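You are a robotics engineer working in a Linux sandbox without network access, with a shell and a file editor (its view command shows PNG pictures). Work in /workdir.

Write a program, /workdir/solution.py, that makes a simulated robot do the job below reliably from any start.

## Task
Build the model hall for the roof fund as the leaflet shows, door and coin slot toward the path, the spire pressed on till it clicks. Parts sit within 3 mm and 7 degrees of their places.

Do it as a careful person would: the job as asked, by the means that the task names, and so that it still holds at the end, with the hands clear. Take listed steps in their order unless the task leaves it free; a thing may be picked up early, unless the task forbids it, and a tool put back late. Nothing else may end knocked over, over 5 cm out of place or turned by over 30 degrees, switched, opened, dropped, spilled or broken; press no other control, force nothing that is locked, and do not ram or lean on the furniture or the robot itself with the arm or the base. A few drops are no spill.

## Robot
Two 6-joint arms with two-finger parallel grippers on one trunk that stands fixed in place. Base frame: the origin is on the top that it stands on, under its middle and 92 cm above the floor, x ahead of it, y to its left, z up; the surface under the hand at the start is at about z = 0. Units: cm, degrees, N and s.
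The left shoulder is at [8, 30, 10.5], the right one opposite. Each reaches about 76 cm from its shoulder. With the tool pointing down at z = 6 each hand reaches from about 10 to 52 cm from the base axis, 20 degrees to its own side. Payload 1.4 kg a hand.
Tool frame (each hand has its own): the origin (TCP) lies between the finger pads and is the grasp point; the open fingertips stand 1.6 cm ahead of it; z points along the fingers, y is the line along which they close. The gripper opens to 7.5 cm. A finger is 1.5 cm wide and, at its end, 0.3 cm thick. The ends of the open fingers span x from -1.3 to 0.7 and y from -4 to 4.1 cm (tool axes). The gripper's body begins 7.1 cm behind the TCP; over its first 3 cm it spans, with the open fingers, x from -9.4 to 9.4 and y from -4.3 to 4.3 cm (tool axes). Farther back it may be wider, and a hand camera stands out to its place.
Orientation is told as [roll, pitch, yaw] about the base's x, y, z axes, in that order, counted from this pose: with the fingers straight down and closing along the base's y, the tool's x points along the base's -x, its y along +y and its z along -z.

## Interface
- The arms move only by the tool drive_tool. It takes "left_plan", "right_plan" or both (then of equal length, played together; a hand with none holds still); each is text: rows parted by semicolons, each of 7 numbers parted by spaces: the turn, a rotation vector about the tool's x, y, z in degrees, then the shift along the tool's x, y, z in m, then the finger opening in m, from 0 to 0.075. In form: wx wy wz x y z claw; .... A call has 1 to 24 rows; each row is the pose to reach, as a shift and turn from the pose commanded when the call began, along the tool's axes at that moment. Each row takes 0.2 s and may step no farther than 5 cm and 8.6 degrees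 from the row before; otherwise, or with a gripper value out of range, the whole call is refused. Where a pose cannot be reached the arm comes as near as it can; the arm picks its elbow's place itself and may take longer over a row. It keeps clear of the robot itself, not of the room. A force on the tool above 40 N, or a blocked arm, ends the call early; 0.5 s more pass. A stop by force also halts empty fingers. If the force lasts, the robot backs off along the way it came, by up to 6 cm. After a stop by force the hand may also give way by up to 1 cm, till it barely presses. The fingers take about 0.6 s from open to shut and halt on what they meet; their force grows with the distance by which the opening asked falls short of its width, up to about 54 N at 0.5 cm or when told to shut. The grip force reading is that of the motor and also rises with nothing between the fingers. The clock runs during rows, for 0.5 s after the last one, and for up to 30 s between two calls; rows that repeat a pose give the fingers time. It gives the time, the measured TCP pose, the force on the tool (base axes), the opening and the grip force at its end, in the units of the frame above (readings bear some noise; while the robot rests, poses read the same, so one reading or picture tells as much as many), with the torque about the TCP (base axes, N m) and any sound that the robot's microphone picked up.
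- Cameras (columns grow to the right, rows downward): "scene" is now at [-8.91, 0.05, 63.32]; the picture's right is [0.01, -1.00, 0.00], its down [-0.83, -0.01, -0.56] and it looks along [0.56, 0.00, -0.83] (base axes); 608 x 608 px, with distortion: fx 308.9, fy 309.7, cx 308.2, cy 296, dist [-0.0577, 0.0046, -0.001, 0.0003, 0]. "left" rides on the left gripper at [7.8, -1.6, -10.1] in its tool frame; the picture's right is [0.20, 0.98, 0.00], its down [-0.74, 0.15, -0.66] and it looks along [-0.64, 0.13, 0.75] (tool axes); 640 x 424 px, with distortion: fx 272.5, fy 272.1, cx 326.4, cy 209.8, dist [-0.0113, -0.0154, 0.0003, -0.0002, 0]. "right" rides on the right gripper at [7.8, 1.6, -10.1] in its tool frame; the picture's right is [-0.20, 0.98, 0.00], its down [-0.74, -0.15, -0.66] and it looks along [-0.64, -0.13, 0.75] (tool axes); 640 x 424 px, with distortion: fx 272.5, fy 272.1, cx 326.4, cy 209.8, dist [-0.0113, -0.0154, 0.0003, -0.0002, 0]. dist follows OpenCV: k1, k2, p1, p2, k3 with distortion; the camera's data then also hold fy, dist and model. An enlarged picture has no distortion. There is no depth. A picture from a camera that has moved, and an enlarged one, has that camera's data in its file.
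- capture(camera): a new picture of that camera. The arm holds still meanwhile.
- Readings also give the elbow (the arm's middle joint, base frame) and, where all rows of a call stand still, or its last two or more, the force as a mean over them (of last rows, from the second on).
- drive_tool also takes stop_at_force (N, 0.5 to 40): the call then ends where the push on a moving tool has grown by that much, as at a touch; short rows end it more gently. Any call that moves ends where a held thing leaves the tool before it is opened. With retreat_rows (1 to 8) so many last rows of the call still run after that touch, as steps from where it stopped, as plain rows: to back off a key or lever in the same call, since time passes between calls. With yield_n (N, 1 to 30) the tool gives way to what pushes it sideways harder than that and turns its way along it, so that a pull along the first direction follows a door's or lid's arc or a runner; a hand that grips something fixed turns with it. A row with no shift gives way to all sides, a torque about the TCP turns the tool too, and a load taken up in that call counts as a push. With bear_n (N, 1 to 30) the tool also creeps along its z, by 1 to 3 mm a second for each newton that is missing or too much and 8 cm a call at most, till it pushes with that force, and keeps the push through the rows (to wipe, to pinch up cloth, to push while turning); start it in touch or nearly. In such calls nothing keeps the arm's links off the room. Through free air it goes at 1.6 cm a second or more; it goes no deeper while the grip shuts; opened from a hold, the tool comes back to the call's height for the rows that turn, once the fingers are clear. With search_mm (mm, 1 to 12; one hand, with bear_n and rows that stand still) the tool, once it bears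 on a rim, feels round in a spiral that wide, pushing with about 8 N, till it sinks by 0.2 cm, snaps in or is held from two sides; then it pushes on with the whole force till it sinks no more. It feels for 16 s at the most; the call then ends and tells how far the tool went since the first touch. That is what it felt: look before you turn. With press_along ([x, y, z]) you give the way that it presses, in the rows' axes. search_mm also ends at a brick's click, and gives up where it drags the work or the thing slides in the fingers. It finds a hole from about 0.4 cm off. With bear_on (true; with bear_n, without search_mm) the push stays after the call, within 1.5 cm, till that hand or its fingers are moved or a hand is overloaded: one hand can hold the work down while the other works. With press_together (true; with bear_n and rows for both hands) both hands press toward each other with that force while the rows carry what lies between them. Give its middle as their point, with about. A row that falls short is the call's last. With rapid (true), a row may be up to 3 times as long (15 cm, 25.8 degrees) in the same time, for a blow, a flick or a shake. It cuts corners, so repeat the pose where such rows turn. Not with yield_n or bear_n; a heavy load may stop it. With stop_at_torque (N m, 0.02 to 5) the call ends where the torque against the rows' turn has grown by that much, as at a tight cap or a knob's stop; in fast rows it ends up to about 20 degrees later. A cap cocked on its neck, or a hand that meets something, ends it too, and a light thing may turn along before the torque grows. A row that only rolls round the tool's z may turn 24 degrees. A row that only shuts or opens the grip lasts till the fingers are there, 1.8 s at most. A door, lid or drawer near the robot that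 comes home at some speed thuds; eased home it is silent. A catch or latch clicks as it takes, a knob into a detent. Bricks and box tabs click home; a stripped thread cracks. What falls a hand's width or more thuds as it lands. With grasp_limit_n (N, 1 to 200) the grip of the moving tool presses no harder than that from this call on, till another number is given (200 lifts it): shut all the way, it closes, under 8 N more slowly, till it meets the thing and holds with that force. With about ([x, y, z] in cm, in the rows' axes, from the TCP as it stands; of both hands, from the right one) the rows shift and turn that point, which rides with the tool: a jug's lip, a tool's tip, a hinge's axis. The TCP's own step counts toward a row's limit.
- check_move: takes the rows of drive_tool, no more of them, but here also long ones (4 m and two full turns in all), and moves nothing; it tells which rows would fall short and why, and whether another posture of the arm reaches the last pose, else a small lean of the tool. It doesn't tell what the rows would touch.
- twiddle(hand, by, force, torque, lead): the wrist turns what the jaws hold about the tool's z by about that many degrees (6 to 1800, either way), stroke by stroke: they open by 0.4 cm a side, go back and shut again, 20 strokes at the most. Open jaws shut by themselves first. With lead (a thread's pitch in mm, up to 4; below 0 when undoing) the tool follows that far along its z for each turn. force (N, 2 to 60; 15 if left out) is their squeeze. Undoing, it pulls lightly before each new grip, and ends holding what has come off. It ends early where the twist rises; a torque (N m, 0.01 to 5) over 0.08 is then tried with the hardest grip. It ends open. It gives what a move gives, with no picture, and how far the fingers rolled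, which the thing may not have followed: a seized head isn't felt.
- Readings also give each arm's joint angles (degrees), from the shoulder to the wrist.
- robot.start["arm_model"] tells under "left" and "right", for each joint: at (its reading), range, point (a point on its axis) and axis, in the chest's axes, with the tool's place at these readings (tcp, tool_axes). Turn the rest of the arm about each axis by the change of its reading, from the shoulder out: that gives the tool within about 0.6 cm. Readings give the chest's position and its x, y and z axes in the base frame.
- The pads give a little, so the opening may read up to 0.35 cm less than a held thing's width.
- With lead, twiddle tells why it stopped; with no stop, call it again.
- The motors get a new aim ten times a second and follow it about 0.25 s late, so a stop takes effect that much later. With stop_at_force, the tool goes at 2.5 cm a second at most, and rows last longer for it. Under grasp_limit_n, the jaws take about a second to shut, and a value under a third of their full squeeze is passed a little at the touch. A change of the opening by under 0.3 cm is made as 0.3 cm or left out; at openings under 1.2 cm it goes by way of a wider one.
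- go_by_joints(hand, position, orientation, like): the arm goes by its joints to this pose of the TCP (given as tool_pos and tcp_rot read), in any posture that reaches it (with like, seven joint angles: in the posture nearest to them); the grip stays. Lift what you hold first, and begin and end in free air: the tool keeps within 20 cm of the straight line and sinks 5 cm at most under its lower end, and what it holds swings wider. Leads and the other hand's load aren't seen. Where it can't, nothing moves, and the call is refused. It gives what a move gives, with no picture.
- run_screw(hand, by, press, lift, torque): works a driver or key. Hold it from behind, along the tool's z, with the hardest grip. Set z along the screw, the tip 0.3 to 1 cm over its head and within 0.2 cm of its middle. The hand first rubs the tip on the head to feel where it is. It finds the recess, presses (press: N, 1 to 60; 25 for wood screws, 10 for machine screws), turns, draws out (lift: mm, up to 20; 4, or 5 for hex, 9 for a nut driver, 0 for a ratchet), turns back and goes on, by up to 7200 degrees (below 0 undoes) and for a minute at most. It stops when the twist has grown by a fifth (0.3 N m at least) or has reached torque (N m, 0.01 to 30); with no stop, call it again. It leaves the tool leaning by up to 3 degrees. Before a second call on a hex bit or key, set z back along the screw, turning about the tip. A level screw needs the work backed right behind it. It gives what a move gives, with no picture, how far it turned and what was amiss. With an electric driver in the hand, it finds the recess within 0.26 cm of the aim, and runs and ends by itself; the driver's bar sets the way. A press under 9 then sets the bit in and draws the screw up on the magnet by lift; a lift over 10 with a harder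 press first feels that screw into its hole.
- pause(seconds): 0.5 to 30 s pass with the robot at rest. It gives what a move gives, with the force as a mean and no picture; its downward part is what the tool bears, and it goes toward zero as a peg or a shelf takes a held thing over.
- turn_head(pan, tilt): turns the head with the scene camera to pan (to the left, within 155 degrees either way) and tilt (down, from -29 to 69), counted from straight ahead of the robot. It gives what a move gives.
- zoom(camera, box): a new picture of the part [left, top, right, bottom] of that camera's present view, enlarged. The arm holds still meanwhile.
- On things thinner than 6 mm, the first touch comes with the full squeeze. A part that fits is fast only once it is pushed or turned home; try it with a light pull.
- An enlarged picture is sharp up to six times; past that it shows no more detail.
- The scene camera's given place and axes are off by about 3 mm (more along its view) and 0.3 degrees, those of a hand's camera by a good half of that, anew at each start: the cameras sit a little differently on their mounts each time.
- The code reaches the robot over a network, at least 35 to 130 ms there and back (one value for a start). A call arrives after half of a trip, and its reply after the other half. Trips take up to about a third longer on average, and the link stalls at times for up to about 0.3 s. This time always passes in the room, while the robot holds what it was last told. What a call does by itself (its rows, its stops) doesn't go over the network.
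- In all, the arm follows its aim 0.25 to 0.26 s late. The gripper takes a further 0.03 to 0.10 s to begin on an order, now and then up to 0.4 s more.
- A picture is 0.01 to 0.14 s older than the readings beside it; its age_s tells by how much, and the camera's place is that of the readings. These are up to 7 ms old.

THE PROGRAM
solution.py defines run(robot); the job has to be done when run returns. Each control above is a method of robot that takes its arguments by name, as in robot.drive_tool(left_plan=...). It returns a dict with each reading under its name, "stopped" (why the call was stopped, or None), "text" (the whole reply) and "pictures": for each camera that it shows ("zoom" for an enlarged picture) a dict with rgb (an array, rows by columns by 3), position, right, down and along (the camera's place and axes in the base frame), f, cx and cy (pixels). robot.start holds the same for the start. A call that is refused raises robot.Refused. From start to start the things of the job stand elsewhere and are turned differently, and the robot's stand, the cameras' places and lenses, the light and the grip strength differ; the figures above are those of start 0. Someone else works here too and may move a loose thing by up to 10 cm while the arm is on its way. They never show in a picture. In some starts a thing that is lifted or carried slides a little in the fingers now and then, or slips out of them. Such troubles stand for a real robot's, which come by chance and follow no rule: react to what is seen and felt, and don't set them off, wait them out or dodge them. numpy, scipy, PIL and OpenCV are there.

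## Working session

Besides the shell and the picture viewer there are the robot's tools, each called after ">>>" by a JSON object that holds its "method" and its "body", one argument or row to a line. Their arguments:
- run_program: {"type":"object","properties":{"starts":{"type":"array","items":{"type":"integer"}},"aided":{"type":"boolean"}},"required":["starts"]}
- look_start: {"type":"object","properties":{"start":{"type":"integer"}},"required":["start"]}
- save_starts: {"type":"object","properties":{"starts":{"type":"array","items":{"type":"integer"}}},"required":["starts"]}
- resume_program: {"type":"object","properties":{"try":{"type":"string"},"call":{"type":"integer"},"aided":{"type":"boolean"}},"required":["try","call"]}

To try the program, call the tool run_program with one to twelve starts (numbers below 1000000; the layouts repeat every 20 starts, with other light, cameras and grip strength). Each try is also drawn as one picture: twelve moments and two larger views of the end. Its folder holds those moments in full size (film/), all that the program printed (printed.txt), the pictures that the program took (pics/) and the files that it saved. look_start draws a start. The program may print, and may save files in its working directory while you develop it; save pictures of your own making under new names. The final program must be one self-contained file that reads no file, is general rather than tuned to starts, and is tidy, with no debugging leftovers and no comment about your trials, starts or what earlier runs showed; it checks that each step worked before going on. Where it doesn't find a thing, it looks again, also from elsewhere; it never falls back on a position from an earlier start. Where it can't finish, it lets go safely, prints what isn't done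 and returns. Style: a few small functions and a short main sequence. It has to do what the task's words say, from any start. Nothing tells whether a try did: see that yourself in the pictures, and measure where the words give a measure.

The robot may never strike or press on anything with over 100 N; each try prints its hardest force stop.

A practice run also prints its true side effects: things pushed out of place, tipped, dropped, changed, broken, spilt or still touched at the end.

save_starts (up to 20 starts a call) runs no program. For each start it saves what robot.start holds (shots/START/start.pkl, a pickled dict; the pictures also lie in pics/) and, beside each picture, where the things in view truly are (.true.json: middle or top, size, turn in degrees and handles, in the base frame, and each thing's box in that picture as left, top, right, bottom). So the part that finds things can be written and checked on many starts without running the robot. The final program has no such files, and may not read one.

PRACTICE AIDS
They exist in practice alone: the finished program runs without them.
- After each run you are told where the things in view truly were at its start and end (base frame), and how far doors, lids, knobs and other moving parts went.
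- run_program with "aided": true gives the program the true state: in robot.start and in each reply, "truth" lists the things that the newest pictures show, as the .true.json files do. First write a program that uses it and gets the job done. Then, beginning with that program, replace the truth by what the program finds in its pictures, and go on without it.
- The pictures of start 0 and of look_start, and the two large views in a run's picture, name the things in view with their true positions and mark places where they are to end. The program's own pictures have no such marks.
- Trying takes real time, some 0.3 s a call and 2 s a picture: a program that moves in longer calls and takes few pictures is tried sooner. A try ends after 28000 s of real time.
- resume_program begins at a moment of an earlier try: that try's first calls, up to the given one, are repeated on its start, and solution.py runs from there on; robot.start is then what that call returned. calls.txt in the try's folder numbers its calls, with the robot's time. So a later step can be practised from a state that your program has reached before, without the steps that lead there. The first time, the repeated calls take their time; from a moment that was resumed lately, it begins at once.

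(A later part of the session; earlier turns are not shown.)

```bash
cd /workdir; cat src/d_vision.py src/e_arm.py
```

```text
# ---------------------------------------------------------------- fitting shapes to pictures

class View:
    """A picture without distortion, and the pose of its camera."""

    def __init__(self, picture):
        self.f, self.centre = picture["f"], np.array([picture["cx"], picture["cy"]]) - 0.5
        self.rgb = np.ascontiguousarray(picture["rgb"], np.uint8)
        self.size = np.array(self.rgb.shape[1::-1])
        if picture.get("dist") is not None:
            matrix = lambda fy: np.array([[self.f, 0, self.centre[0]], [0, fy, self.centre[1]], [0, 0, 1]])
            maps = cv2.initUndistortRectifyMap(matrix(picture["fy"]), np.array(picture["dist"], float), None,
                                               matrix(self.f), tuple(map(int, self.size)), cv2.CV_32FC1)
            self.rgb = cv2.remap(self.rgb, *maps, cv2.INTER_CUBIC, borderMode=cv2.BORDER_REPLICATE)
        self.image = cv2.GaussianBlur(self.rgb.astype(np.float32), (0, 0), 0.8)
        self.image *= 130 / self.image.mean()
        axes = np.array([picture["right"], picture["down"], picture["along"]]).T
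        self.pose = frame(picture["position"], Rotation.from_matrix(axes).as_matrix())

    def project(self, points):
        local = apply(inv(self.pose), points)
        return self.centre + self.f * local[..., :2] / np.maximum(local[..., 2:], 0.5)

    def shows(self, pixels, margin=3):
        return ((pixels >= margin) & (pixels <= self.size - 1 - margin)).all(-1)

    def ray(self, pixel):
        return self.pose[:3, :3] @ np.r_[(np.asarray(pixel) - self.centre) / self.f, 1]


def read_pixels(image, pixels):
    flat = pixels.reshape(len(pixels), -1, 2).astype(np.float32)
    values = cv2.remap(image, flat[..., 0], flat[..., 1], cv2.INTER_LINEAR, borderMode=cv2.BORDER_REPLICATE)
    return values.reshape(pixels.shape[:-1] + image.shape[2:])


def edge_points(view, things, others, spacing=6):
    """Points on the edges of the things that the view should show, and the edges' directions."""
    eye, points, directions = view.pose[:3, 3], [], []
    for thing in things:
        lines = thing.shape.lines(apply(inv(thing.pose), eye))
        ends = view.project(apply(thing.pose, lines))
        share = np.minimum(norm(ends[:, 1] - ends[:, 0], axis=1), 900) / spacing
        counts = np.floor(share + np.arange(len(share)) * 0.618 % 1).astype(int)
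        line = np.repeat(np.arange(len(lines)), counts)
        part = (np.arange(len(line)) - np.repeat(np.cumsum(counts) - counts, counts) + 0.5) / counts[line]
        run = lines[line, 1] - lines[line, 0]
        local = lines[line, 0] + run * part[:, None]
        keep = view.shows(view.project(apply(thing.pose, local))) & (thing.held | (local[:, 2] >= thing.shape.sunk))
        points.append(apply(thing.pose, local[keep]))
        directions.append(unit(run[keep]) @ thing.pose[:3, :3].T)
    points, directions = np.vstack(points), np.vstack(directions)
    seen = ~hidden(points, eye, set(things) | set(others))
    return points[seen], directions[seen]


def image_normals(view, points, directions):
    pixels = view.project(points)
    tangents = unit(view.project(points + 0.02 * directions) - pixels)
    return pixels, tangents[:, ::-1] * (1, -1)


class Edges:
    """For each edge point, the colour steps that the picture has across it."""

    def __init__(self, view, things, others, reach):
        self.view = view
        self.points, directions = edge_points(view, things, others)
        self.pixels, self.normals = image_normals(view, self.points, directions)
        self.steps = self.strength = np.zeros((0, 2 * reach + 1))
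        self.trust = np.ones(len(self.points))
        if not len(self.points):
            return
        across, along = np.arange(-reach - 2, reach + 3), np.array([-2.0, -1, 0, 1, 2])
        grid = (self.pixels[:, None, None] + across[:, None, None] * self.normals[:, None, None]
                + along[:, None] * (self.normals[:, ::-1] * (1, -1))[:, None, None])
        profile = read_pixels(view.image, grid).mean(2)
        slope = norm(profile[:, 2:] - profile[:, :-2], axis=2) / 2
        before, peak, after = slope[:, :-2], slope[:, 1:-1], slope[:, 2:]
        self.steps = across[2:-2] + (after - before) / np.maximum(2 * (2 * peak - before - after), 1e-6)
        nearby = cv2.dilate(peak, np.ones((1, 9), np.uint8))
        is_step = (peak > before) & (peak >= after) & (peak > 0.35 * nearby)
        self.strength = is_step * np.clip((peak - 2) / 10, 0, 1)
        if reach <= 5:
            self.share_out()

    def share_out(self):
        """Leaves each step to the nearest of the edges that run side by side, and drops those that blur into one."""
        one, other = cKDTree(self.pixels).query_pairs(11, output_type="ndarray").T
        one, other = np.r_[one, other], np.r_[other, one]
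        apart = self.pixels[other] - self.pixels[one]
        across = (apart * self.normals[one]).sum(1)
        beside = ((np.abs((self.normals[one] * self.normals[other]).sum(1)) > 0.95) & (np.abs(across) > 0.6)
                  & ((apart ** 2).sum(1) - across ** 2 < 16))
        for side in (-1, 1):
            room, rivals = np.full(len(self.pixels), 99.0), beside & (across * side > 0)
            np.minimum.at(room, one[rivals], np.abs(across[rivals]))
            self.strength *= self.steps * side < room[:, None] / 2
            self.trust = self.trust * np.clip((room - 2) / 2, 0.05, 1)

    def errors(self, move, scale):
        """Each point's distance from its likeliest step after the move, and how much that counts."""
        moved = ((self.view.project(apply(move, self.points)) - self.pixels) * self.normals).sum(1)
        gaps = np.where(self.strength > 0, self.steps - moved[:, None], 0)
        weights = self.strength / (1 + (gaps / scale) ** 2) ** 2
        rows, best = np.arange(len(gaps)), weights.argmax(1)
        return gaps[rows, best], weights[rows, best]

    def jacobian(self, move, centre):
        points = apply(move, self.points)
        local = apply(inv(self.view.pose), points)
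        slant = -(self.normals * local[:, :2]).sum(1) / local[:, 2]
        shift = self.view.f / local[:, 2:] * np.c_[self.normals, slant] @ self.view.pose[:3, :3].T
        return np.c_[shift, np.cross(points - centre, shift)]


def fit(views, things, others, about, spread, reaches=(8, 4, 2), moved=np.eye(4), expected=np.eye(4)):
    """The rigid motion of the things that lays their edges on those of the pictures.

    spread is the doubt (cm, radians) about the expected motion, along the axes of the pose about or as a
    covariance; moved is a first guess. Returns the motion and the share of the edge points that were found."""
    axes = np.kron(np.eye(2), about[:3, :3])
    stiffness = axes @ inv(spread if np.ndim(spread) == 2 else np.diag(np.square(spread))) @ axes.T
    rest = [other for other in others if other not in things]
    found = 0.0
    for reach in reaches:
        copies = [copy_of(thing, moved @ thing.pose) for thing in things]
        edges, move = [Edges(view, copies, rest, reach + 1) for view in views], np.eye(4)
        for scale in np.geomspace(reach, max(reach / 3, 0.9), 5):
            pose = move @ moved @ about
            matrix, pull = stiffness.copy(), stiffness @ offset(pose, expected @ about)
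            for one in edges:
                gaps, weights = one.errors(move, scale)
                rows = one.jacobian(move, pose[:3, 3])
                weighted = rows.T * weights * one.trust / (1.5 * scale) ** 2
                matrix += weighted @ rows
                pull += weighted @ gaps
            move = twist(np.linalg.solve(matrix, pull), pose[:3, 3]) @ move
        moved = move @ moved
        found = (sum(one.trust[one.errors(move, 2.0)[1] > 0.25].sum() for one in edges)
                 / (sum(one.trust.sum() for one in edges) + 5))
    return moved, found


def certainty(view, things, others, centre):
    """How sharply the things' edges tell the camera's pose, as the inverse of a covariance."""
    edges = Edges(view, things, others, 3)
    rows = edges.jacobian(np.eye(4), centre)
    return rows.T * edges.errors(np.eye(4), 2.0)[1] * edges.trust @ rows / 12


def copy_of(thing, pose):
    copy = Thing(thing.kind, thing.shape, pose)
    copy.held = thing.held
    return copy


def edge_maps(view, blur):
    """For eight directions, how much the picture has an edge with that normal near each pixel."""
    dx, dy = (cv2.Sobel(view.image, cv2.CV_32F, *order, scale=1 / 8) for order in ((1, 0), (0, 1)))
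    xx, yy, xy = (dx * dx).sum(2), (dy * dy).sum(2), (dx * dy).sum(2)
    strength = np.clip((np.sqrt(xx + yy) - 2.5) / 10, 0, 1) / (xx + yy + 1e-3)
    maps = [strength * ((xx - yy) * np.cos(a) + 2 * xy * np.sin(a)) for a in np.arange(8) * np.pi / 4]
    return np.array([cv2.GaussianBlur(np.maximum(m, -0.2).astype(np.float32), (0, 0), blur) for m in maps])


def direction_bins(normals):
    return np.round(np.arctan2(normals[:, 1], normals[:, 0]) * 8 / np.pi).astype(int) % 8


def best_shift(view, maps, points, directions, reach, stride=2):
    """The shift in pixels that lays the edge points best on the edge maps, and its score."""
    pixels, normals = image_normals(view, points, directions)
    shifts = np.arange(-reach, reach + 1, stride)
    columns, rows = (np.clip(np.round(pixels[:, k, None]).astype(int) + shifts, 0, view.size[k] - 1) for k in (0, 1))
    score = maps[direction_bins(normals)[:, None, None], rows[:, :, None], columns[:, None, :]].mean(0)
    row, column = np.unravel_index(score.argmax(), score.shape)
    return np.array([shifts[column], shifts[row]]), score[row, column]


def camera_guesses(view, things, others, centre, doubt):
    """The likeliest motions of the things before the camera: the best of many random ones, bettered in ever smaller steps."""
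    edges, random = Edges(view, things, others, 0), np.random.default_rng(0)
    chosen = random.permutation(len(edges.points))[:200]
    points, bins, rows = edges.points[chosen], direction_bins(edges.normals[chosen]), edges.jacobian(np.eye(4), centre)[chosen]
    steps, wander = np.zeros((1, 6)), np.trace(rows @ doubt @ rows.T) / len(rows)

    def score(maps, trials):
        pixels = view.project(points + trials[:, None, :3] + np.cross(trials[:, None, 3:], points - centre))
        pixels = np.clip(np.round(pixels).astype(int), 0, view.size - 1)
        return maps[bins, pixels[..., 1], pixels[..., 0]].mean(1)

    many = int(np.clip(60 * wander, 1000, 40000))
    for blur, stray, count, keep in ((5, 999, many, many // 200 + 20), (4, 5, 50, 30), (2.5, 3, 60, 20), (2, 2, 100, 10), (1.5, 1, 100, 3)):
        scatter, maps = inv(inv(doubt) + rows.T @ rows / len(rows) / (stray / 2) ** 2), edge_maps(view, blur)
        trials = steps[:, None] + random.multivariate_normal(np.zeros(6), scatter, (len(steps), count))
        scores = np.concatenate([score(maps, some) for some in np.array_split(trials.reshape(-1, 6), count * len(steps) // 500)])
        if len(steps) > 1:
            scores = scores.reshape(-1, count)
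            trials, scores = trials[np.arange(len(steps)), scores.argmax(1)], scores.max(1)
        steps = trials.reshape(-1, 6)[np.argsort(-scores)[:keep]]
    return [twist(step, centre) for step in steps]


def register(view, things, others, centre, doubt, guess=np.eye(4)):
    """The motion of known things that shows how the camera is off, and the share of their edges that were found.

    doubt is the covariance of the camera's pose about centre."""
    def refine(start, reaches):
        riders = [copy_of(o, o.pose if o.held else start @ o.pose) for o in others if o not in things]
        motion, found = fit([view], things, riders, frame(centre), doubt, reaches, start)
        step = offset(frame(centre), motion @ frame(centre))
        return found - 0.003 * step @ inv(doubt) @ step, motion, found

    results = [refine(guess, (6, 4, 2))]
    if results[0][0] < 0.8 and len(edge_points(view, things, others)[0]) >= 25:
        results += [refine(start, (4, 3, 2)) for start in camera_guesses(view, things, others, centre, 2 * doubt)]
    return max(results, key=lambda result: result[0])[1:]


def slide_guesses(view, part, others, tool):
    """The likeliest ways in which a part may have slid and turned between the fingers, as motions."""
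    points, directions = edge_points(view, [part], others, spacing=4)
    maps, guesses = edge_maps(view, 1.2), []
    shifts = np.array(list(itertools.product(np.arange(-1.5, 1.6, 0.12), [0], np.arange(-0.8, 2.5, 0.12)))) @ tool[:3, :3].T
    for angle in np.arange(-30, 31, 2.5) * DEG if len(points) else []:
        turn = twist(np.r_[0, 0, 0, tool[:3, 1] * angle], apply(tool, (0, 0, 1)))
        normals = image_normals(view, apply(turn, points), directions @ turn[:3, :3].T)[1]
        pixels = np.clip(np.round(view.project(apply(turn, points) + shifts[:, None])).astype(int), 0, view.size - 1)
        scores = maps[direction_bins(normals), pixels[..., 1], pixels[..., 0]].mean(1)
        guesses.append((scores.max(), frame(shifts[scores.argmax()]) @ turn))
    return [motion for _, motion in sorted(guesses, key=lambda guess: -guess[0])[:4]]


def agreement(views, things, others):
    """How well the pictures show the things' edges where they should be, from 0 to 1."""
    edges = [Edges(view, things, others, 3) for view in views]
    return sum(one.errors(np.eye(4), 2.0)[1] @ one.trust for one in edges) / (sum(one.trust.sum() for one in edges) + 5)


# ---------------------------------------------------------------- the arms

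DOWN = np.diag([-1.0, 1.0, -1.0])
JOINTS = [0, 1, 3, 4, 5, 6]
PLAY = np.array([0.5, 1.3, 1.1, 1.1, 0.7, 0.7]) * DEG  # how far friction lets each joint trail its command
SAG = np.array([0, 0.15, 0.2, 0, 0, 0]) * DEG
SHOULDER = np.eye(6)[1]  # the joint that alone lowers the hand almost straight down
WRIST = np.array([0, 0, 0, 1, 1, 1.0])
STIFFNESS = np.array([120, 120, 120, 40, 40, 40.0])  # N m a radian, at the most
PARKED = np.radians([-25, -15, 85, 60, 90, 0])
# how far the joints' readings, the hand camera's mount and the head camera's idea of the room may be off
FAULTS = np.r_[np.array([1.5, 1.5, 1.5, 2.5, 2.5, 4]) * DEG, np.repeat([0.25, 0.6 * DEG, 0.5, 0.3 * DEG], 3)]
SLACK = np.diag(np.repeat([0.11, 0.35 * DEG], 3) ** 2)  # the part of the tool's pose that no calibration tells


def tool_turn(yaw, lean):
    """The tool's axes, turned by yaw and with the fingers leaning away from the camera."""
    return rot((0, 0, yaw * DEG)) @ rot((0, -lean * DEG, 0)) @ DOWN


class Arm:
    """One arm: its joints as commanded and as read, its calibration, and the error that the last look showed beyond that."""

    def __init__(self, robot, side):
        self.robot, self.side = robot, side
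        model, chest = robot.start["arm_model"][side], np.array(robot.start["chest position"])
        self.home, self.limits = np.radians(model["at"])[JOINTS], np.radians(model["range"])[JOINTS]
        self.pivots, self.axes = np.array(model["point"])[JOINTS] + chest, unit(np.array(model["axis"])[JOINTS])
        self.home_pose = frame(model["tcp"] + chest, Rotation.from_matrix(np.transpose(model["tool_axes"])).as_matrix())
        self.fault, self.covariance, self.sightings = np.zeros(18), np.diag(FAULTS ** 2), []
        self.tool_fault, self.room_fault = np.eye(4), np.eye(4)
        self.error, self.opening = np.zeros(6), 7.5
        self.part, self.hold, self.first_hold, self.other = None, None, None, None
        self.sag, self.clicked = SAG.copy(), False
        self.note(robot.start)
        self.command = self.joints.copy()
        self.mount = inv(self.reckon(self.joints)[0]) @ View(robot.start["pictures"][side]).pose

    def reckon(self, joints):
        """The tool's pose as the robot reckons it, and its Jacobian."""
        turn, shift, axes, pivots = np.eye(3), np.zeros(3), np.zeros((6, 3)), np.zeros((6, 3))
        for k, vector in enumerate(self.axes * (joints - self.home)[:, None]):
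            axes[k], pivots[k] = turn @ self.axes[k], turn @ self.pivots[k] + shift
            turn = turn @ rot(vector)
            shift = pivots[k] - turn @ self.pivots[k]
        pose = frame(shift, turn) @ self.home_pose
        return pose, np.hstack([np.cross(axes, pose[:3, 3] - pivots), axes]).T

    def forward(self, joints):
        """The tool's pose by the calibration, and its Jacobian."""
        pose, jacobian = self.reckon(joints + self.fault[:6])
        return self.room_fault @ pose @ self.tool_fault, jacobian

    def solve(self, goal, joints):
        """The joint angles for a tool pose, or None."""
        for _ in range(16):
            pose, jacobian = self.forward(joints)
            miss = offset(pose, goal)
            if np.abs(miss).max() < 1e-4:
                return joints
            step = np.linalg.lstsq(jacobian, miss, rcond=1e-6)[0]
            joints = joints + step * min(1, 0.5 / np.abs(step).max())
        return None

    def note(self, reply):
        """Takes in the readings; the finer pose reading sharpens those of the joints."""
        value = lambda name: reply[f"{self.side}_{name}"]
        joints = np.radians(value("joint angles"))[JOINTS]
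        read = frame(value("tool_pos"), Rotation.from_euler("xyz", value("tcp_rot"), degrees=True).as_matrix() @ DOWN)
        pose, jacobian = self.reckon(joints)
        weights = np.repeat([1 / 0.008, 1 / (0.04 * DEG), 1 / (0.04 * DEG)], [3, 3, 6])
        rows, miss = np.r_[jacobian, np.eye(6)], np.r_[offset(pose, read), np.zeros(6)]
        self.joints = joints + np.linalg.lstsq(rows * weights[:, None], miss * weights, rcond=None)[0]
        self.width, self.force, self.reply = value("width"), np.array(value("contact_force")), reply
        self.clicked |= bool(re.search(r"heard:.*(snap|click)", reply["text"]))

    @property
    def pose(self):
        return self.forward(self.joints + self.error)[0]

    @property
    def load(self):
        """The pose of the held part."""
        return self.pose @ self.hold

    def sensitivity(self, joints):
        """The tool's pose, and how it changes with each number of the calibration."""
        pose, jacobian = self.forward(joints)
        room = np.eye(6)
        room[:3, 3:] = np.cross(np.eye(3), pose[:3, 3]).T
        return pose, np.hstack([jacobian, np.kron(np.eye(2), pose[:3, :3]), room])

    def doubt(self):
        """The covariance of the tool's pose before a look."""
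        rows = self.sensitivity(self.joints)[1]
        return rows @ self.covariance @ rows.T + SLACK

    def learn(self, pose, sharpness):
        """Calibrates the arm anew with one more sighting of the tool's true pose."""
        self.sightings = [one for one in self.sightings if norm(one[0] - self.joints) > 0.2]
        self.sightings.append((self.joints, pose, sharpness @ inv(np.eye(6) + SLACK @ sharpness)))
        for _ in range(4):
            matrix, pull = np.diag(FAULTS ** -2), -self.fault / FAULTS ** 2
            for joints, seen, weight in self.sightings:
                expected, rows = self.sensitivity(joints)
                miss = offset(expected, seen)
                weighted = rows.T @ weight / (1 + (len(self.sightings) > 5) * miss @ weight @ miss / 40)
                matrix, pull = matrix + weighted @ rows, pull + weighted @ miss
            self.covariance = inv(matrix)
            self.fault = self.fault + self.covariance @ pull
            self.tool_fault, self.room_fault = (twist(step, np.zeros(3)) for step in self.fault[6:].reshape(2, 6))
            if np.abs(self.covariance @ pull / FAULTS).max() < 0.3:
                break
        self.believe(pose)

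    def believe(self, pose):
        joints = self.solve(pose, self.joints)
        self.error = np.zeros(6) if joints is None else joints - self.joints

    def margin(self, joints):
        return min((joints - self.limits[:, 0]).min(), (self.limits[:, 1] - joints).min()) / DEG

    def posture(self, goal):
        """The joint angles, elbow up, that bring the tool to the goal, or None."""
        x, y, _ = goal[:3, 3] - self.pivots[0]
        seed = np.radians([0, 20, 70, 60, 90, 0])
        seed[0] = np.arctan2(y, x) * self.axes[0, 2]
        pose, jacobian = self.reckon(seed)
        turn = Rotation.from_matrix(goal[:3, :3] @ pose[:3, :3].T).as_rotvec()
        seed[5] = turn @ jacobian[3:, 5]
        joints = self.solve(goal, seed)
        return None if joints is None else (joints + np.pi) % (2 * np.pi) - np.pi

    def reach(self, goal):
        """The readings at which the tool truly is at the goal, near its present pose."""
        joints = self.solve(goal, self.joints + self.error)
        if joints is None or self.margin(joints - self.error) < -1:
            raise Trouble("a pose is out of reach")
        return joints - self.error

    def over(self, goal, height):
        """The pose from which the shoulder alone lowers the hand by that height to the goal."""
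        joints = self.reach(goal) + self.error
        return self.forward(joints + SHOULDER * height / self.forward(joints)[1][2, 1])[0]

    def trim(self, goal):
        """The readings that bring the held part nearest to the goal by the shoulder and the wrist alone."""
        joints, free = self.joints.copy(), np.flatnonzero(SHOULDER + WRIST)
        weights = 1 / np.array([0.01, 0.01, 0.01, DEG, DEG, 0.2 * DEG])
        for _ in range(3):
            pose, rows = self.forward(joints + self.error)
            held = pose @ self.hold
            rows[:3] += np.cross(rows[3:].T, held[:3, 3] - pose[:3, 3]).T
            joints[free] += np.linalg.lstsq(rows[:, free] * weights[:, None], offset(held, goal) * weights, rcond=None)[0]
        return joints

    def drive(self, path, opening=None, **options):
        """Commands a list of joint angles, with rows put in where a step is long."""
        self.opening = self.opening if opening is None else opening
        rows, last = [], self.command
        for joints in np.clip(path, self.limits[:, 0], self.limits[:, 1]):
            steps = np.array([self.reckon(one)[1] @ (joints - last) for one in np.linspace(last, joints, 5)])
            count = int(max(norm(steps[:, :3], axis=1).max() / 3.6, norm(steps[:, 3:], axis=1).max() / (7.6 * DEG),
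                            np.abs(joints - last).max() / (7 * DEG))) + 1
            rows += list(np.linspace(last, joints, count + 1)[1:])
            last = joints
        for first in range(0, len(rows), 24):
            back, plan = inv(self.reckon(self.command)[0]), []
            for joints in rows[first:first + 24]:
                step = offset(np.eye(4), back @ self.reckon(joints)[0])
                plan.append(" ".join(f"{v:.6f}" for v in np.r_[step[3:] / DEG, step[:3] / 100, self.opening / 100]))
                self.command = joints
            self.note(self.robot.drive_tool(**{f"{self.side}_plan": ";".join(plan)}, **options))
            LOG.append(("drive", self.side, np.array(rows[first:first + 24]), self.joints, self.width, self.force, self.reply["stopped"], self.reply["text"])) #dev
            if self.reply["stopped"]:
                self.other.note(self.reply)
                self.command, self.other.command = self.joints.copy(), self.other.joints.copy()
                raise Stopped(self.reply["stopped"])

    def anchor(self, joints):
        """Commands joint angles outright, so that the commanded pose is known exactly."""
        pose = self.reckon(joints)[0]
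        angles = Rotation.from_matrix(pose[:3, :3] @ DOWN).as_euler("xyz", degrees=True)
        try:
            self.note(self.robot.go_by_joints(hand=self.side, position=pose[:3, 3].tolist(), orientation=angles.tolist(),
                                              like=np.insert(joints / DEG, 2, 0).tolist()))
            self.command = joints
        except self.robot.Refused:
            LOG.append(("trouble", "anchor refused")) #dev
            self.drive([joints])

    def glide(self, goal, pace=0.4, **options):
        """Goes straight to a tool pose, pace cm a row, leading each joint by its play."""
        start, step = self.pose, offset(self.pose, goal)
        count = int(max(norm(step[:3]) / pace, norm(step[3:]) / (1.5 * DEG))) + 2
        path = np.array([self.reach(twist(step * share, start[:3, 3]) @ start) for share in np.linspace(0, 1, count)])
        lead = 0.85 * PLAY * np.clip(np.gradient(path, axis=0) * count / (0.15 * DEG), -1, 1)
        self.drive(list(path + lead - SAG) + [path[-1] + lead[-1] - SAG, path[-1] - SAG], **options)

    def settle(self, joints, which=1.0):
        """Brings the chosen joints to these angles by a dying shake that gets them past their friction."""
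        middle = np.where(which, joints - self.sag, self.joints - SAG)
        shake = which * PLAY * (1, 1, -1, 1, 1, 1)
        swings = np.array([1.7, -1.4, 1.25, -1.12, 1.02, -0.93, 0.85, -0.77])
        self.drive([middle - swing * shake for swing in np.repeat(np.r_[swings, 0], 2)])
        self.sag += 0.5 * which * np.clip(self.joints - joints, -0.5 * DEG, 0.5 * DEG)

    def dip(self, drop):
        """Lowers or lifts the hand by the shoulder alone; the other joints stay stuck."""
        start, turn = self.joints[1], -drop / self.forward(self.joints)[1][2, 1]
        rest, way = self.joints - np.where(WRIST, self.sag, SAG), np.sign(turn)
        turns = np.linspace(0, turn, int(abs(turn) / (0.25 * DEG)) + 2) + way * 0.9 * PLAY[1]
        self.drive([rest] + [rest + SHOULDER * one for one in np.r_[turns, turns[-1]]])
        for _ in range(3 * (drop < 0)):
            short = self.joints[1] - start - turn
            if short > 0.3 * DEG:
                self.drive([self.command - SHOULDER * min(short, DEG)] * 2)

    def push(self, force):
        """Presses straight down with about this force, with a tremor that lets the joints give way to a guiding edge."""
        wrench = np.r_[self.force + (0, 0, -force), self.reply[f"{self.side}_torque"]] * (0.01, 0.01, 0.01, 1, 1, 1)
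        aim = self.command + self.reckon(self.joints)[1].T @ wrench / STIFFNESS
        tremor = 0.65 * PLAY * (-1) ** ((np.arange(9)[:, None] + np.arange(6)) // 2)
        self.drive(np.r_[np.linspace(self.command, aim, 4)[1:], aim + tremor, [aim] * 3])

    def relax(self):
        self.drive(np.linspace(self.command, self.joints - self.sag, 4)[1:])

    def grip(self, opening):
        self.drive([self.command] * 4, opening)

    def still_holds(self):
        """Whether the part is yet between the fingers; if not, it is given up."""
        if self.part:
            self.grip(0)
            if self.width < 0.15:
                self.part.held, self.part.strayed, self.part = False, True, None
        return self.part is not None

    def rise(self, height):
        """Goes straight up as far as the arm reaches, and the rest of the way by the shoulder."""
        for share in (1, 0.6, 0.3, 0):
            goal = raised(self.pose, height * share)
            joints = self.solve(goal, self.joints + self.error)
            if joints is not None and self.margin(joints - self.error) > -1:
                self.glide(goal, pace=0.3)
                break
        if share < 1:
            self.dip(-height * (1 - share))
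```

```bash
cd /workdir; cat src/f_find.py src/g_site.py
```

```text
# ---------------------------------------------------------------- finding parts in the head camera

# hue (degrees), its tolerance, and the ranges of saturation and of brightness against the table's white
COLOURS = {"lawn": (110, 25, (0.25, 1), (0.3, 2)), "leaf": (125, 35, (0.2, 1), (0.08, 0.6)),
           "teal": (172, 20, (0.25, 1), (0.15, 2)), "red": (2, 12, (0.42, 1), (0.2, 2)),
           "orange": (17, 8, (0.58, 1), (0.3, 2)), "yellow": (48, 9, (0.6, 1), (0.45, 2)),
           "slate": (222, 40, (0.06, 0.5), (0.18, 0.7)), "white": (0, 180, (0, 0.22), (0.6, 3)),
           "grey": (0, 180, (0, 0.22), (0.3, 0.95)), "blue": (218, 15, (0.55, 1), (0.15, 2)),
           "wood": (33, 10, (0.3, 0.68), (0.5, 2))}


def table_white(view):
    pixels = view.rgb.reshape(-1, 3).astype(float)
    low, high = pixels.min(1), pixels.max(1)
    return np.median(pixels[(low > 0.7 * high) & (high > np.percentile(high, 60)) & (high < 250)], axis=0)


def colour_mask(view, white, name):
    balanced = cv2.GaussianBlur(view.rgb / white, (0, 0), 0.8).astype(np.float32)
    hue, saturation, value = np.moveaxis(cv2.cvtColor(balanced, cv2.COLOR_RGB2HSV), 2, 0)
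    middle, tolerance, (low, high), (dark, bright) = COLOURS[name]
    return ((np.abs((hue - middle + 180) % 360 - 180) <= tolerance) & (saturation >= low) & (saturation <= high)
            & (value >= dark) & (value <= bright)).astype(np.float32)


def outline_mask(view, point_sets):
    mask = np.zeros(view.size[::-1], np.uint8)
    for points in point_sets:
        cv2.fillConvexPoly(mask, cv2.convexHull(np.round(view.project(points)).astype(np.int32)), 1)
    return mask


def silhouette(view, thing):
    return outline_mask(view, [apply(thing.pose, corners) for corners in thing.shape.corners
                               if corners[:, 2].max() > thing.shape.sunk])


def on_plane(view, pixel, z):
    ray = view.ray(pixel)
    return view.pose[:3, 3] + ray * (z - view.pose[2, 3]) / ray[2]


def colour_spots(mask, size, count):
    """The pixels about which most of a patch of that size has the colour, and least of its surroundings."""
    blur = lambda width: cv2.blur(cv2.blur(mask, (int(width) | 1,) * 2), (int(width) | 1,) * 2)
    density, spots = blur(0.6 * size) - 0.7 * blur(2.4 * size), []
    while len(spots) < count and density.max() > 0.1:
        row, column = np.unravel_index(density.argmax(), density.shape)
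        spots.append(np.array([column, row], float))
        cv2.circle(density, (int(column), int(row)), int(size * 0.6), 0, -1)
    return spots


def candidates(view, maps, colour, kind, ground, others, count):
    """Standing poses of that kind of part that the view supports, as (score, thing), the best first."""
    shape, period = KINDS[kind].shape, KINDS[kind].period
    extent = np.ptp(shape.outline, axis=0)
    scale = view.f / norm(on_plane(view, view.size / 2, ground) - view.pose[:3, 3])
    size, results = scale * np.sqrt(extent[1] * max(extent[0], 0.7 * extent[2])), []
    for spot in colour_spots(colour, size, count):
        x, y, _ = on_plane(view, spot, ground + 0.6 * extent[2])
        middle, guesses = np.array([x, y, ground + extent[2] / 2]), []
        for yaw in np.arange(0, period, 600 / max(extent[1] * scale, 40)):
            thing = Thing(kind, shape, upright(x, y, ground, yaw))
            points, directions = edge_points(view, [thing], [], spacing=max(3, size / 12))
            if len(points) > 12:
                shift, score = best_shift(view, maps, points, directions, int(size * 0.35) + 4)
                thing.pose[:2, 3] = on_plane(view, view.project(middle) + shift, middle[2])[:2]
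                guesses.append((score, thing))
        for _, thing in sorted(guesses, key=lambda guess: -guess[0])[:4]:
            thing.pose = fit([view], [thing], others, thing.pose, KINDS[kind].standing, (4, 2))[0] @ thing.pose
            filled = colour[silhouette(view, thing) > 0].sum() / (silhouette(view, thing).sum() + 1)
            results.append((agreement([view], [thing], others) * min(1, filled / 0.5), thing))
    return sorted(results, key=lambda result: -result[0])


def board_outline(view, white, plate):
    """The corners of the wooden board that the plate lies on."""
    lawn = cv2.dilate(silhouette(view, plate), np.ones((7, 7), np.uint8))
    wood = cv2.morphologyEx(colour_mask(view, white, "wood").astype(np.uint8), cv2.MORPH_OPEN, np.ones((3, 3), np.uint8))
    labels = cv2.connectedComponents(wood | lawn)[1]
    pixels = np.argwhere(labels == np.median(labels[lawn > 0]))[:, ::-1]
    rim = [on_plane(view, pixel, plate.pose[2, 3])[:2] for pixel in cv2.convexHull(pixels.astype(np.int32))[:, 0]]
    return cv2.boxPoints(cv2.minAreaRect(np.float32(rim))).astype(float)


def stitch(tiles):
    """One picture from enlarged ones that share their camera."""
    f = min(tile["f"] for tile in tiles)
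    spans = np.array([(np.array([[0, 0], tile["rgb"].shape[1::-1]]) - (tile["cx"], tile["cy"])) * f / tile["f"] for tile in tiles])
    centre, size = -spans.min((0, 1)), np.ptp(spans, axis=(0, 1)).astype(int)
    rgb = np.zeros((size[1], size[0], 3), np.uint8)
    for tile, span in zip(tiles, spans):
        scale = f / tile["f"]
        matrix = np.c_[scale * np.eye(2), span[0] + centre + (scale - 1) / 2]
        cv2.warpAffine(np.ascontiguousarray(tile["rgb"]), matrix, tuple(map(int, size)), rgb, cv2.INTER_LINEAR, cv2.BORDER_TRANSPARENT)
    return dict(tiles[0], rgb=rgb, f=f, cx=centre[0], cy=centre[1])


def door_shows(view, blue, wall):
    """How much of the wall's door is blue in the view."""
    door = apply(wall.pose, [(-0.4, y, z) for y in (-0.7, 0.7) for z in (2, 3, 4)])
    return read_pixels(blue, view.project(door)).mean() * (1 - hidden(door - 0.3 * wall.pose[:3, 0], view.pose[:3, 3], [wall]).mean())


def print_shows(view, sign):
    """Above zero if the sign's front is turned to the camera and bears print, below zero if it is so turned and bare."""
    face = apply(sign.pose, [(-0.4, y, z) for y in np.linspace(-1.5, 1.5, 30) for z in np.linspace(3.7, 4.9, 8)])
    shade = read_pixels(view.image, view.project(face))[:, 0]
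    return (sign.pose[:3, 0] @ (sign.pose[:3, 3] - view.pose[:3, 3]) > 0) * np.sign(shade.std() / shade.mean() - 0.08) / 2


def find_parts(view, white, board, ground, kinds, known):
    """Finds one standing part for each of the kinds, among things that are known already."""
    maps, found = edge_maps(view, 1.5), []
    free = outline_mask(view, [level(board, ground) + level(0.9 * board + 0.1 * board.mean(0), ground + 4)])
    for thing in known:
        free &= 1 - silhouette(view, thing)
    for kind in kinds:
        colour = colour_mask(view, white, KINDS[kind].colour) * free
        results = candidates(view, maps, colour, kind, ground, known + found, 6)
        if kind == "door wall":
            blue = colour_mask(view, white, "blue")
            results.sort(key=lambda result: -result[0] * (1 + door_shows(view, blue, result[1])))
        if kind == "sign":
            results += [(score, copy_of(sign, sign.pose @ upright(0, 0, 0, 180))) for score, sign in results]
            results.sort(key=lambda result: -result[0] * (1 + print_shows(view, result[1])))
        LOG.append(("find", kind, [(s, t.pose) for s, t in results[:5]])) #dev
        if results and results[0][0] > 0.45:
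            found.append(results[0][1])
            free &= 1 - cv2.dilate(silhouette(view, found[-1]), np.ones((5, 5), np.uint8))
    return found


# ---------------------------------------------------------------- the work place

IN_FINGERS = np.array([0.3, 0.1, 0.3, 0.8 * DEG, 4 * DEG, 0.4 * DEG])


def hand_points(arm, opening):
    """Points on the fingers, the gripper's body, the wrist and the camera, in the tool's frame."""
    points = []
    for z in np.linspace(1.7, -6.8, 18):
        far, near, thick = (np.interp(z, FINGER[:, 0], column) for column in FINGER.T[1:])
        points += [(x, side * (opening / 2 + y), z) for x in np.linspace(far, near, 6) for side in (-1, 1) for y in (0, thick)]
    points += itertools.product(np.linspace(-9.3, 1.8, 8), np.linspace(-5.5, 5.5, 9), (-6.8, -10))
    points += [point for z in (-13, -16, -20) for point in level(circle(-3.5, 0, 4.5, 12), z)]
    points += [arm.mount[:3, 3] + corner for corner in itertools.product((-1.4, 0, 1.4), repeat=3)]
    return np.vstack([points, np.linspace(arm.mount[:3, 3], (3, 0, -13), 6)])


def trust_depth(motion, part, eye):
    """The motion, with no more of it along the line of sight than goes with a slide that shows across it."""
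    middle = part.outline.mean(0)
    ray, shift = unit(middle - eye), apply(motion, middle) - middle
    slide = norm(np.cross(shift, ray)) + 2 * norm(offset(np.eye(4), motion)[3:])
    allowed = 0.06 + 2 * max(slide - 0.2, 0)
    return frame(ray * (np.clip(shift @ ray, -allowed, allowed) - shift @ ray)) @ motion


class Site:
    """The arms, the board, and every part as it was last seen."""

    def __init__(self, robot):
        self.robot, self.arms = robot, [Arm(robot, side) for side in ("left", "right")]
        self.arms[0].other, self.arms[1].other = self.arms[::-1]
        self.plate, self.loose, self.built = None, [], []
        self.board, self.ground = None, 0.0

    @property
    def standing(self):
        return [thing for thing in self.built + self.loose if not thing.held]

    @property
    def on_top(self):
        """The roof and what is built on it."""
        return [thing for thing in self.built if thing.kind in ("roof", "chimney", "tower", "spire")]

    def gaps(self, points, things):
        """How far the points are from each thing, from the board, from what is round it and from the leaflet."""
        gaps = []
        for thing in things:
            local = apply(inv(thing.pose), points)
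            gaps.append(min((local @ planes[:, :3].T + planes[:, 3]).max(1).min() for planes in thing.shape.solids))
        outward = unit(self.board + np.roll(self.board, 1, axis=0) - 2 * self.board.mean(0))
        beyond = points[:, :2] @ outward.T - (self.board * outward).sum(1)
        height, (near, *sides, far) = points[:, 2] - self.ground, outward[:, 0].argsort()
        return np.array(gaps + [height.min(), np.maximum(2 - beyond[:, sides].max(1), height - 9).min(),
                                (0.5 * height - 0.87 * beyond[:, far]).min()])

    def headroom(self, arm, points, joints, gap, floor=0.0):
        """The lift of the shoulder from which on the points of the hand keep this gap from everything and stay above the floor."""
        for lift in np.arange(40, -1, -2) * DEG:
            lifted = apply(arm.forward(joints - SHOULDER * lift)[0], points)
            near = [thing for thing in self.standing if thing.outline[:, 2].max() > lifted[:, 2].min() - gap]
            if lifted[:, 2].min() < self.ground + floor or self.gaps(lifted, near).min() < gap:
                return lift + 2 * DEG
        return 0.0

    def swing(self, arm, joints, opening=None, short=0.0):
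        """Takes the hand over everything to these joint angles; its shoulder stops short, the more where room is scarce."""
        points, start = hand_points(arm, max(arm.width, opening or 0)), arm.joints
        if arm.part:
            points = np.vstack([points, apply(arm.hold, arm.part.shape.outline)])
        arm.error = np.zeros(6)
        lifts = np.array([self.headroom(arm, points, one, 2.5, 8) for one in np.linspace(start, joints, 15)])
        lifts = np.max([np.r_[lifts[1:], 0], lifts, np.r_[0, lifts[:-1]]], axis=0)
        path = list(np.linspace(start, joints, 15) - np.outer(lifts + PLAY[1], SHOULDER))
        end = joints - SAG - SHOULDER * max(short, self.headroom(arm, points, joints, 1.1))
        arm.drive([path[0]] * 2)
        arm.drive(path[1:] + [path[-1], end, end], opening)

    def approach(self, arm, goal, opening=None):
        """Swings to a pose a little above and behind the goal."""
        for back in (2, 0):
            joints = arm.posture(frame(goal[:3, 2] * (-back, -back, 0)) @ goal)
            if joints is not None and arm.margin(joints) > 0:
                return self.swing(arm, joints, opening, 4 * DEG)
        raise Trouble("a pose is out of reach")

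    def park(self, arm):
        if norm(arm.joints - PARKED) > 10 * DEG:
            self.swing(arm, PARKED)
            arm.anchor(PARKED)

    def marks(self):
        return [thing for thing in self.standing if not thing.strayed]

    def locate(self, arm, view):
        """Tells from a picture of the hand camera where the hand truly is; False if the picture is not as it should be.
        A loose part that is missing where it stood is marked, and no longer gone by."""
        for _ in range(2):
            guess, arm.error = arm.pose, np.zeros(6)
            view.pose, others = arm.pose @ arm.mount, self.in_view(arm)
            motion, found = register(view, self.marks(), others, arm.pose[:3, 3], arm.doubt(), arm.pose @ inv(guess))
            arm.believe(inv(motion) @ arm.pose)
            view.pose, others = arm.pose @ arm.mount, self.in_view(arm)
            LOG.append(("located", found, offset(np.eye(4), inv(arm.pose) @ motion @ arm.pose), np.sqrt(np.diag(arm.doubt())))) #dev
            gone = [part for part in self.loose if 0.4 < found < 0.85 and part in self.marks()
                    and len(edge_points(view, [part], others)[0]) > 25 and agreement([view], [part], others) < 0.25]
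            if len(gone) != 1:
                break
            gone[0].strayed = True
            LOG.append(("strayed " + gone[0].kind, found)) #dev
        self.found = found #dev
        if found > 0.7:
            arm.learn(arm.pose, certainty(view, self.marks(), others, arm.pose[:3, 3]))
        elif found < 0.55:
            arm.error = np.zeros(6)
        return found >= 0.55 or len(edge_points(view, self.marks(), others)[0]) < 40

    def look(self, arm, about=None, marks=None, needed=True):
        """Pictures of the hand camera, which also tell where the hand truly is: a wide one, and one enlarged about some points."""
        wide = View(self.robot.capture(camera=arm.side)["pictures"][arm.side])
        views, located = [wide], self.locate(arm, wide)
        found = self.found #dev
        wide.pose = arm.pose @ arm.mount
        if about is not None and located:
            pixels = np.clip(wide.project(about), 0, wide.size)
            half = wide.size / 2 * np.clip(((np.ptp(pixels, axis=0) + 24) / wide.size).max(), 0.25, 0.8)
            middle = np.clip((pixels.min(0) + pixels.max(0)) / 2, half, wide.size - half)
            box = [int(value) for value in np.r_[middle - half, middle + half]]
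            views.append(View(self.robot.zoom(camera=arm.side, box=box)["pictures"]["zoom"]))
            views[1].pose = wide.pose
            motion, found = fit(views, marks or self.marks(), self.in_view(arm), frame(arm.pose[:3, 3]), arm.doubt(), (4, 2),
                                expected=arm.pose @ inv(arm.forward(arm.joints)[0]))
            if found > 0.5:
                arm.believe(inv(motion) @ arm.pose)
        for view in views:
            view.pose = arm.pose @ arm.mount
            LOG.append(("look", arm.side, view, [copy_of(t, t.pose) for t in self.in_view(arm)], found, arm.joints, arm.error, arm.pose)) #dev
        if needed and not located:
            raise Trouble("the hand camera does not show what it should")
        return views

    def calibrate(self, arm):
        """Looks at the board from above, from some places and turned in some ways, to learn how the arm's readings are off."""
        toward = unit((self.plate.pose[:3, 3] - arm.pivots[0]) * (1, 1, 0))
        across = np.cross((0, 0, 1), toward)
        for ahead, aside, roll in ((-7, 0, 0), (-3, 8, 60), (-12, -6, -60), (6, 0, 100)):
            place = self.plate.pose[:3, 3] + ahead * toward + aside * across + (0, 0, 16)
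            heading = np.arctan2(*(place - arm.pivots[0])[1::-1]) / DEG
            joints = arm.posture(frame(place, tool_turn(heading, 16) @ rot((0, 0, roll * DEG))))
            if joints is not None and arm.margin(joints) > 2:
                self.swing(arm, joints)
                self.look(arm, needed=False)
        self.park(arm)
        if not arm.sightings:
            raise Trouble(f"the {arm.side} hand camera does not show the board")

    def in_view(self, arm):
        """All that the hand camera may show, with the hand and what it holds at their present places."""
        hand = Thing("hand", finger_shape(arm.width, 0.15), arm.pose)
        hand.held = True
        if arm.part:
            arm.part.pose = arm.load
        return self.built + self.loose + [hand]

    def refit(self, arm, views, thing, spread, reaches=(8, 4, 2)):
        """Moves a standing thing to where the views show it; gives the share of its edges that were found."""
        motion, found = fit(views, [thing], self.in_view(arm), thing.pose, spread, reaches)
        LOG.append(("refit", thing.kind, motion @ thing.pose, found, offset(thing.pose, motion @ thing.pose))) #dev
        if found > 0.45:
            thing.pose = motion @ thing.pose
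        return found

    def check_hold(self, arm, views):
        """Sees how the part lies in the fingers, which keep it square but may let it slide."""
        others, tool = [thing for thing in self.in_view(arm) if thing is not arm.part], arm.pose
        first = copy_of(arm.part, tool @ arm.first_hold)
        refine = lambda guess: fit(views, [first], others, tool, IN_FINGERS, (4, 3, 2), guess)
        motion, found = refine(arm.load @ inv(first.pose))
        if found < 0.8:
            results = [refine(guess) for guess in slide_guesses(views[0], first, others, tool)]
            motion, found = max(results + [(motion, found + 0.03)], key=lambda result: result[1])
        LOG.append(("refit", "held " + first.kind, motion @ first.pose, found, offset(np.eye(4), inv(tool) @ motion @ tool))) #dev
        if found < 0.45:
            raise Trouble(f"the {first.kind} is not seen in the fingers")
        arm.hold = inv(tool) @ trust_depth(motion, first, views[0].pose[:3, 3]) @ first.pose

    def survey(self):
        """An enlarged head camera view of the whole board, with the arms out of the way, and the table's white."""
        for arm in self.arms:
            self.park(arm)
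        wide = View(self.robot.capture(camera="scene")["pictures"]["scene"])
        white = table_white(wide)
        if self.plate is None:
            results = candidates(wide, edge_maps(wide, 1.3), colour_mask(wide, white, "lawn"), "plate", 2.0, [], 3)
            if not results or results[0][0] < 0.5:
                raise Trouble("the base plate was not found")
            self.board = board_outline(wide, white, results[0][1])
        pixels = wide.project(level(self.board, self.ground) + level(self.board, self.ground + 6))
        low, high = np.clip(pixels.min(0), 0, None), np.minimum(pixels.max(0), wide.size)
        side = int(max(high[1] - low[1], (high[0] - low[0]) / 3) + 8)
        corners = np.clip([(x, (low[1] + high[1] - side) / 2) for x in np.linspace(low[0], high[0] - side, 3)], 0, wide.size - side)
        view = View(stitch([self.robot.zoom(camera="scene", box=[x, y, x + side, y + side])["pictures"]["zoom"]
                            for x, y in corners.astype(int).tolist()]))
        if self.plate is None:
            self.plate = plate = results[0][1]
            plate.pose = fit([view], [plate], [], plate.pose, [1, 1, 1, 1e-4, 1e-4, 5 * DEG], (10, 5, 2))[0] @ plate.pose
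            self.built, self.ground = [plate], plate.pose[2, 3]
        shift = fit([view], [self.plate], self.built, self.plate.pose, [0.2, 0.2, 1e-3, 1e-4, 1e-4, DEG], (6, 3, 2))[0]
        view.pose = inv(shift) @ view.pose
        LOG.append(("plate shift", offset(self.plate.pose, shift @ self.plate.pose))) #dev
        return view, white


# ---------------------------------------------------------------- choosing the hand and the grasp

def grasp_frame(turn, lean, pad):
    axes = tool_turn(turn, lean)
    return frame(pad - 0.7 * axes[:, 2], axes)


def clear_height(part, grasp):
    """How far the hand has to rise to get its fingertips off the part."""
    return part.shape.outline[:, 2].max() - apply(grasp, (0, 0, 1.7))[2] + 0.6


def stance_cost(site, arm, part, place, grasp, rise, opening):
    """How awkward it is to hold the part at this place and rise from it; infinite where it can't be done."""
    pose, others = place @ grasp, [thing for thing in site.standing if thing is not part]
    postures = [arm.posture(raised(pose, height)) for height in (0, rise)]
    margin = min(-1 if joints is None else min(arm.margin(joints), joints[2] / DEG - 28) for joints in postures)
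    if margin < 4:
        return np.inf
    hand = hand_points(arm, opening)
    fingers, body = (np.vstack([apply(raised(pose, height), points) for height in np.linspace(0, rise, 4)])
                     for points in (hand[hand[:, 2] > -6.7], hand[hand[:, 2] <= -6.7]))
    gaps = np.minimum(site.gaps(fingers, others), site.gaps(body, others) - 0.8)
    if gaps.min() < 0.05:
        return np.inf
    unseen = hidden(apply(raised(place, 1), part.shape.outline), (raised(pose, 1) @ arm.mount)[:3, 3], others).mean()
    return np.exp(-gaps / 0.6).sum() + 2 / margin + 4 * unseen + norm(pose[:2, 3] - arm.pivots[0, :2]) / 60


def best_plan(site, parts, seats, entry):
    """The best way to take one of the parts to one of the seats: (cost, part, arm, grasp, width, seat's number), or None."""
    picks, best, least = [], None, np.inf
    for part, arm, lean in itertools.product(parts, site.arms, range(-24, 49, 4)):
        for turn, width, pad in KINDS[part.kind].grips:
            picks.append((((lean - 12) / 25) ** 2, part, arm, grasp_frame(turn, lean, pad), width))
    for cost, part, arm, grasp, width in sorted(picks, key=lambda pick: pick[0]):
        rise = clear_height(part, grasp)
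        if cost + 1.2 > least:
            break
        cost += stance_cost(site, arm, part, part.pose, grasp, max(rise, part.shape.sunk + 1), width + 1.6)
        for number, seat in enumerate(seats):
            if cost + 0.6 < least:
                total = cost + stance_cost(site, arm, part, seat, grasp, max(rise, entry + 1), width + 1)
                if total < least:
                    best, least = (total, part, arm, grasp, width, number), total
    LOG.append(("plan", least, best and (best[1].kind, best[2].side) + best[3:])) #dev
    return best
```

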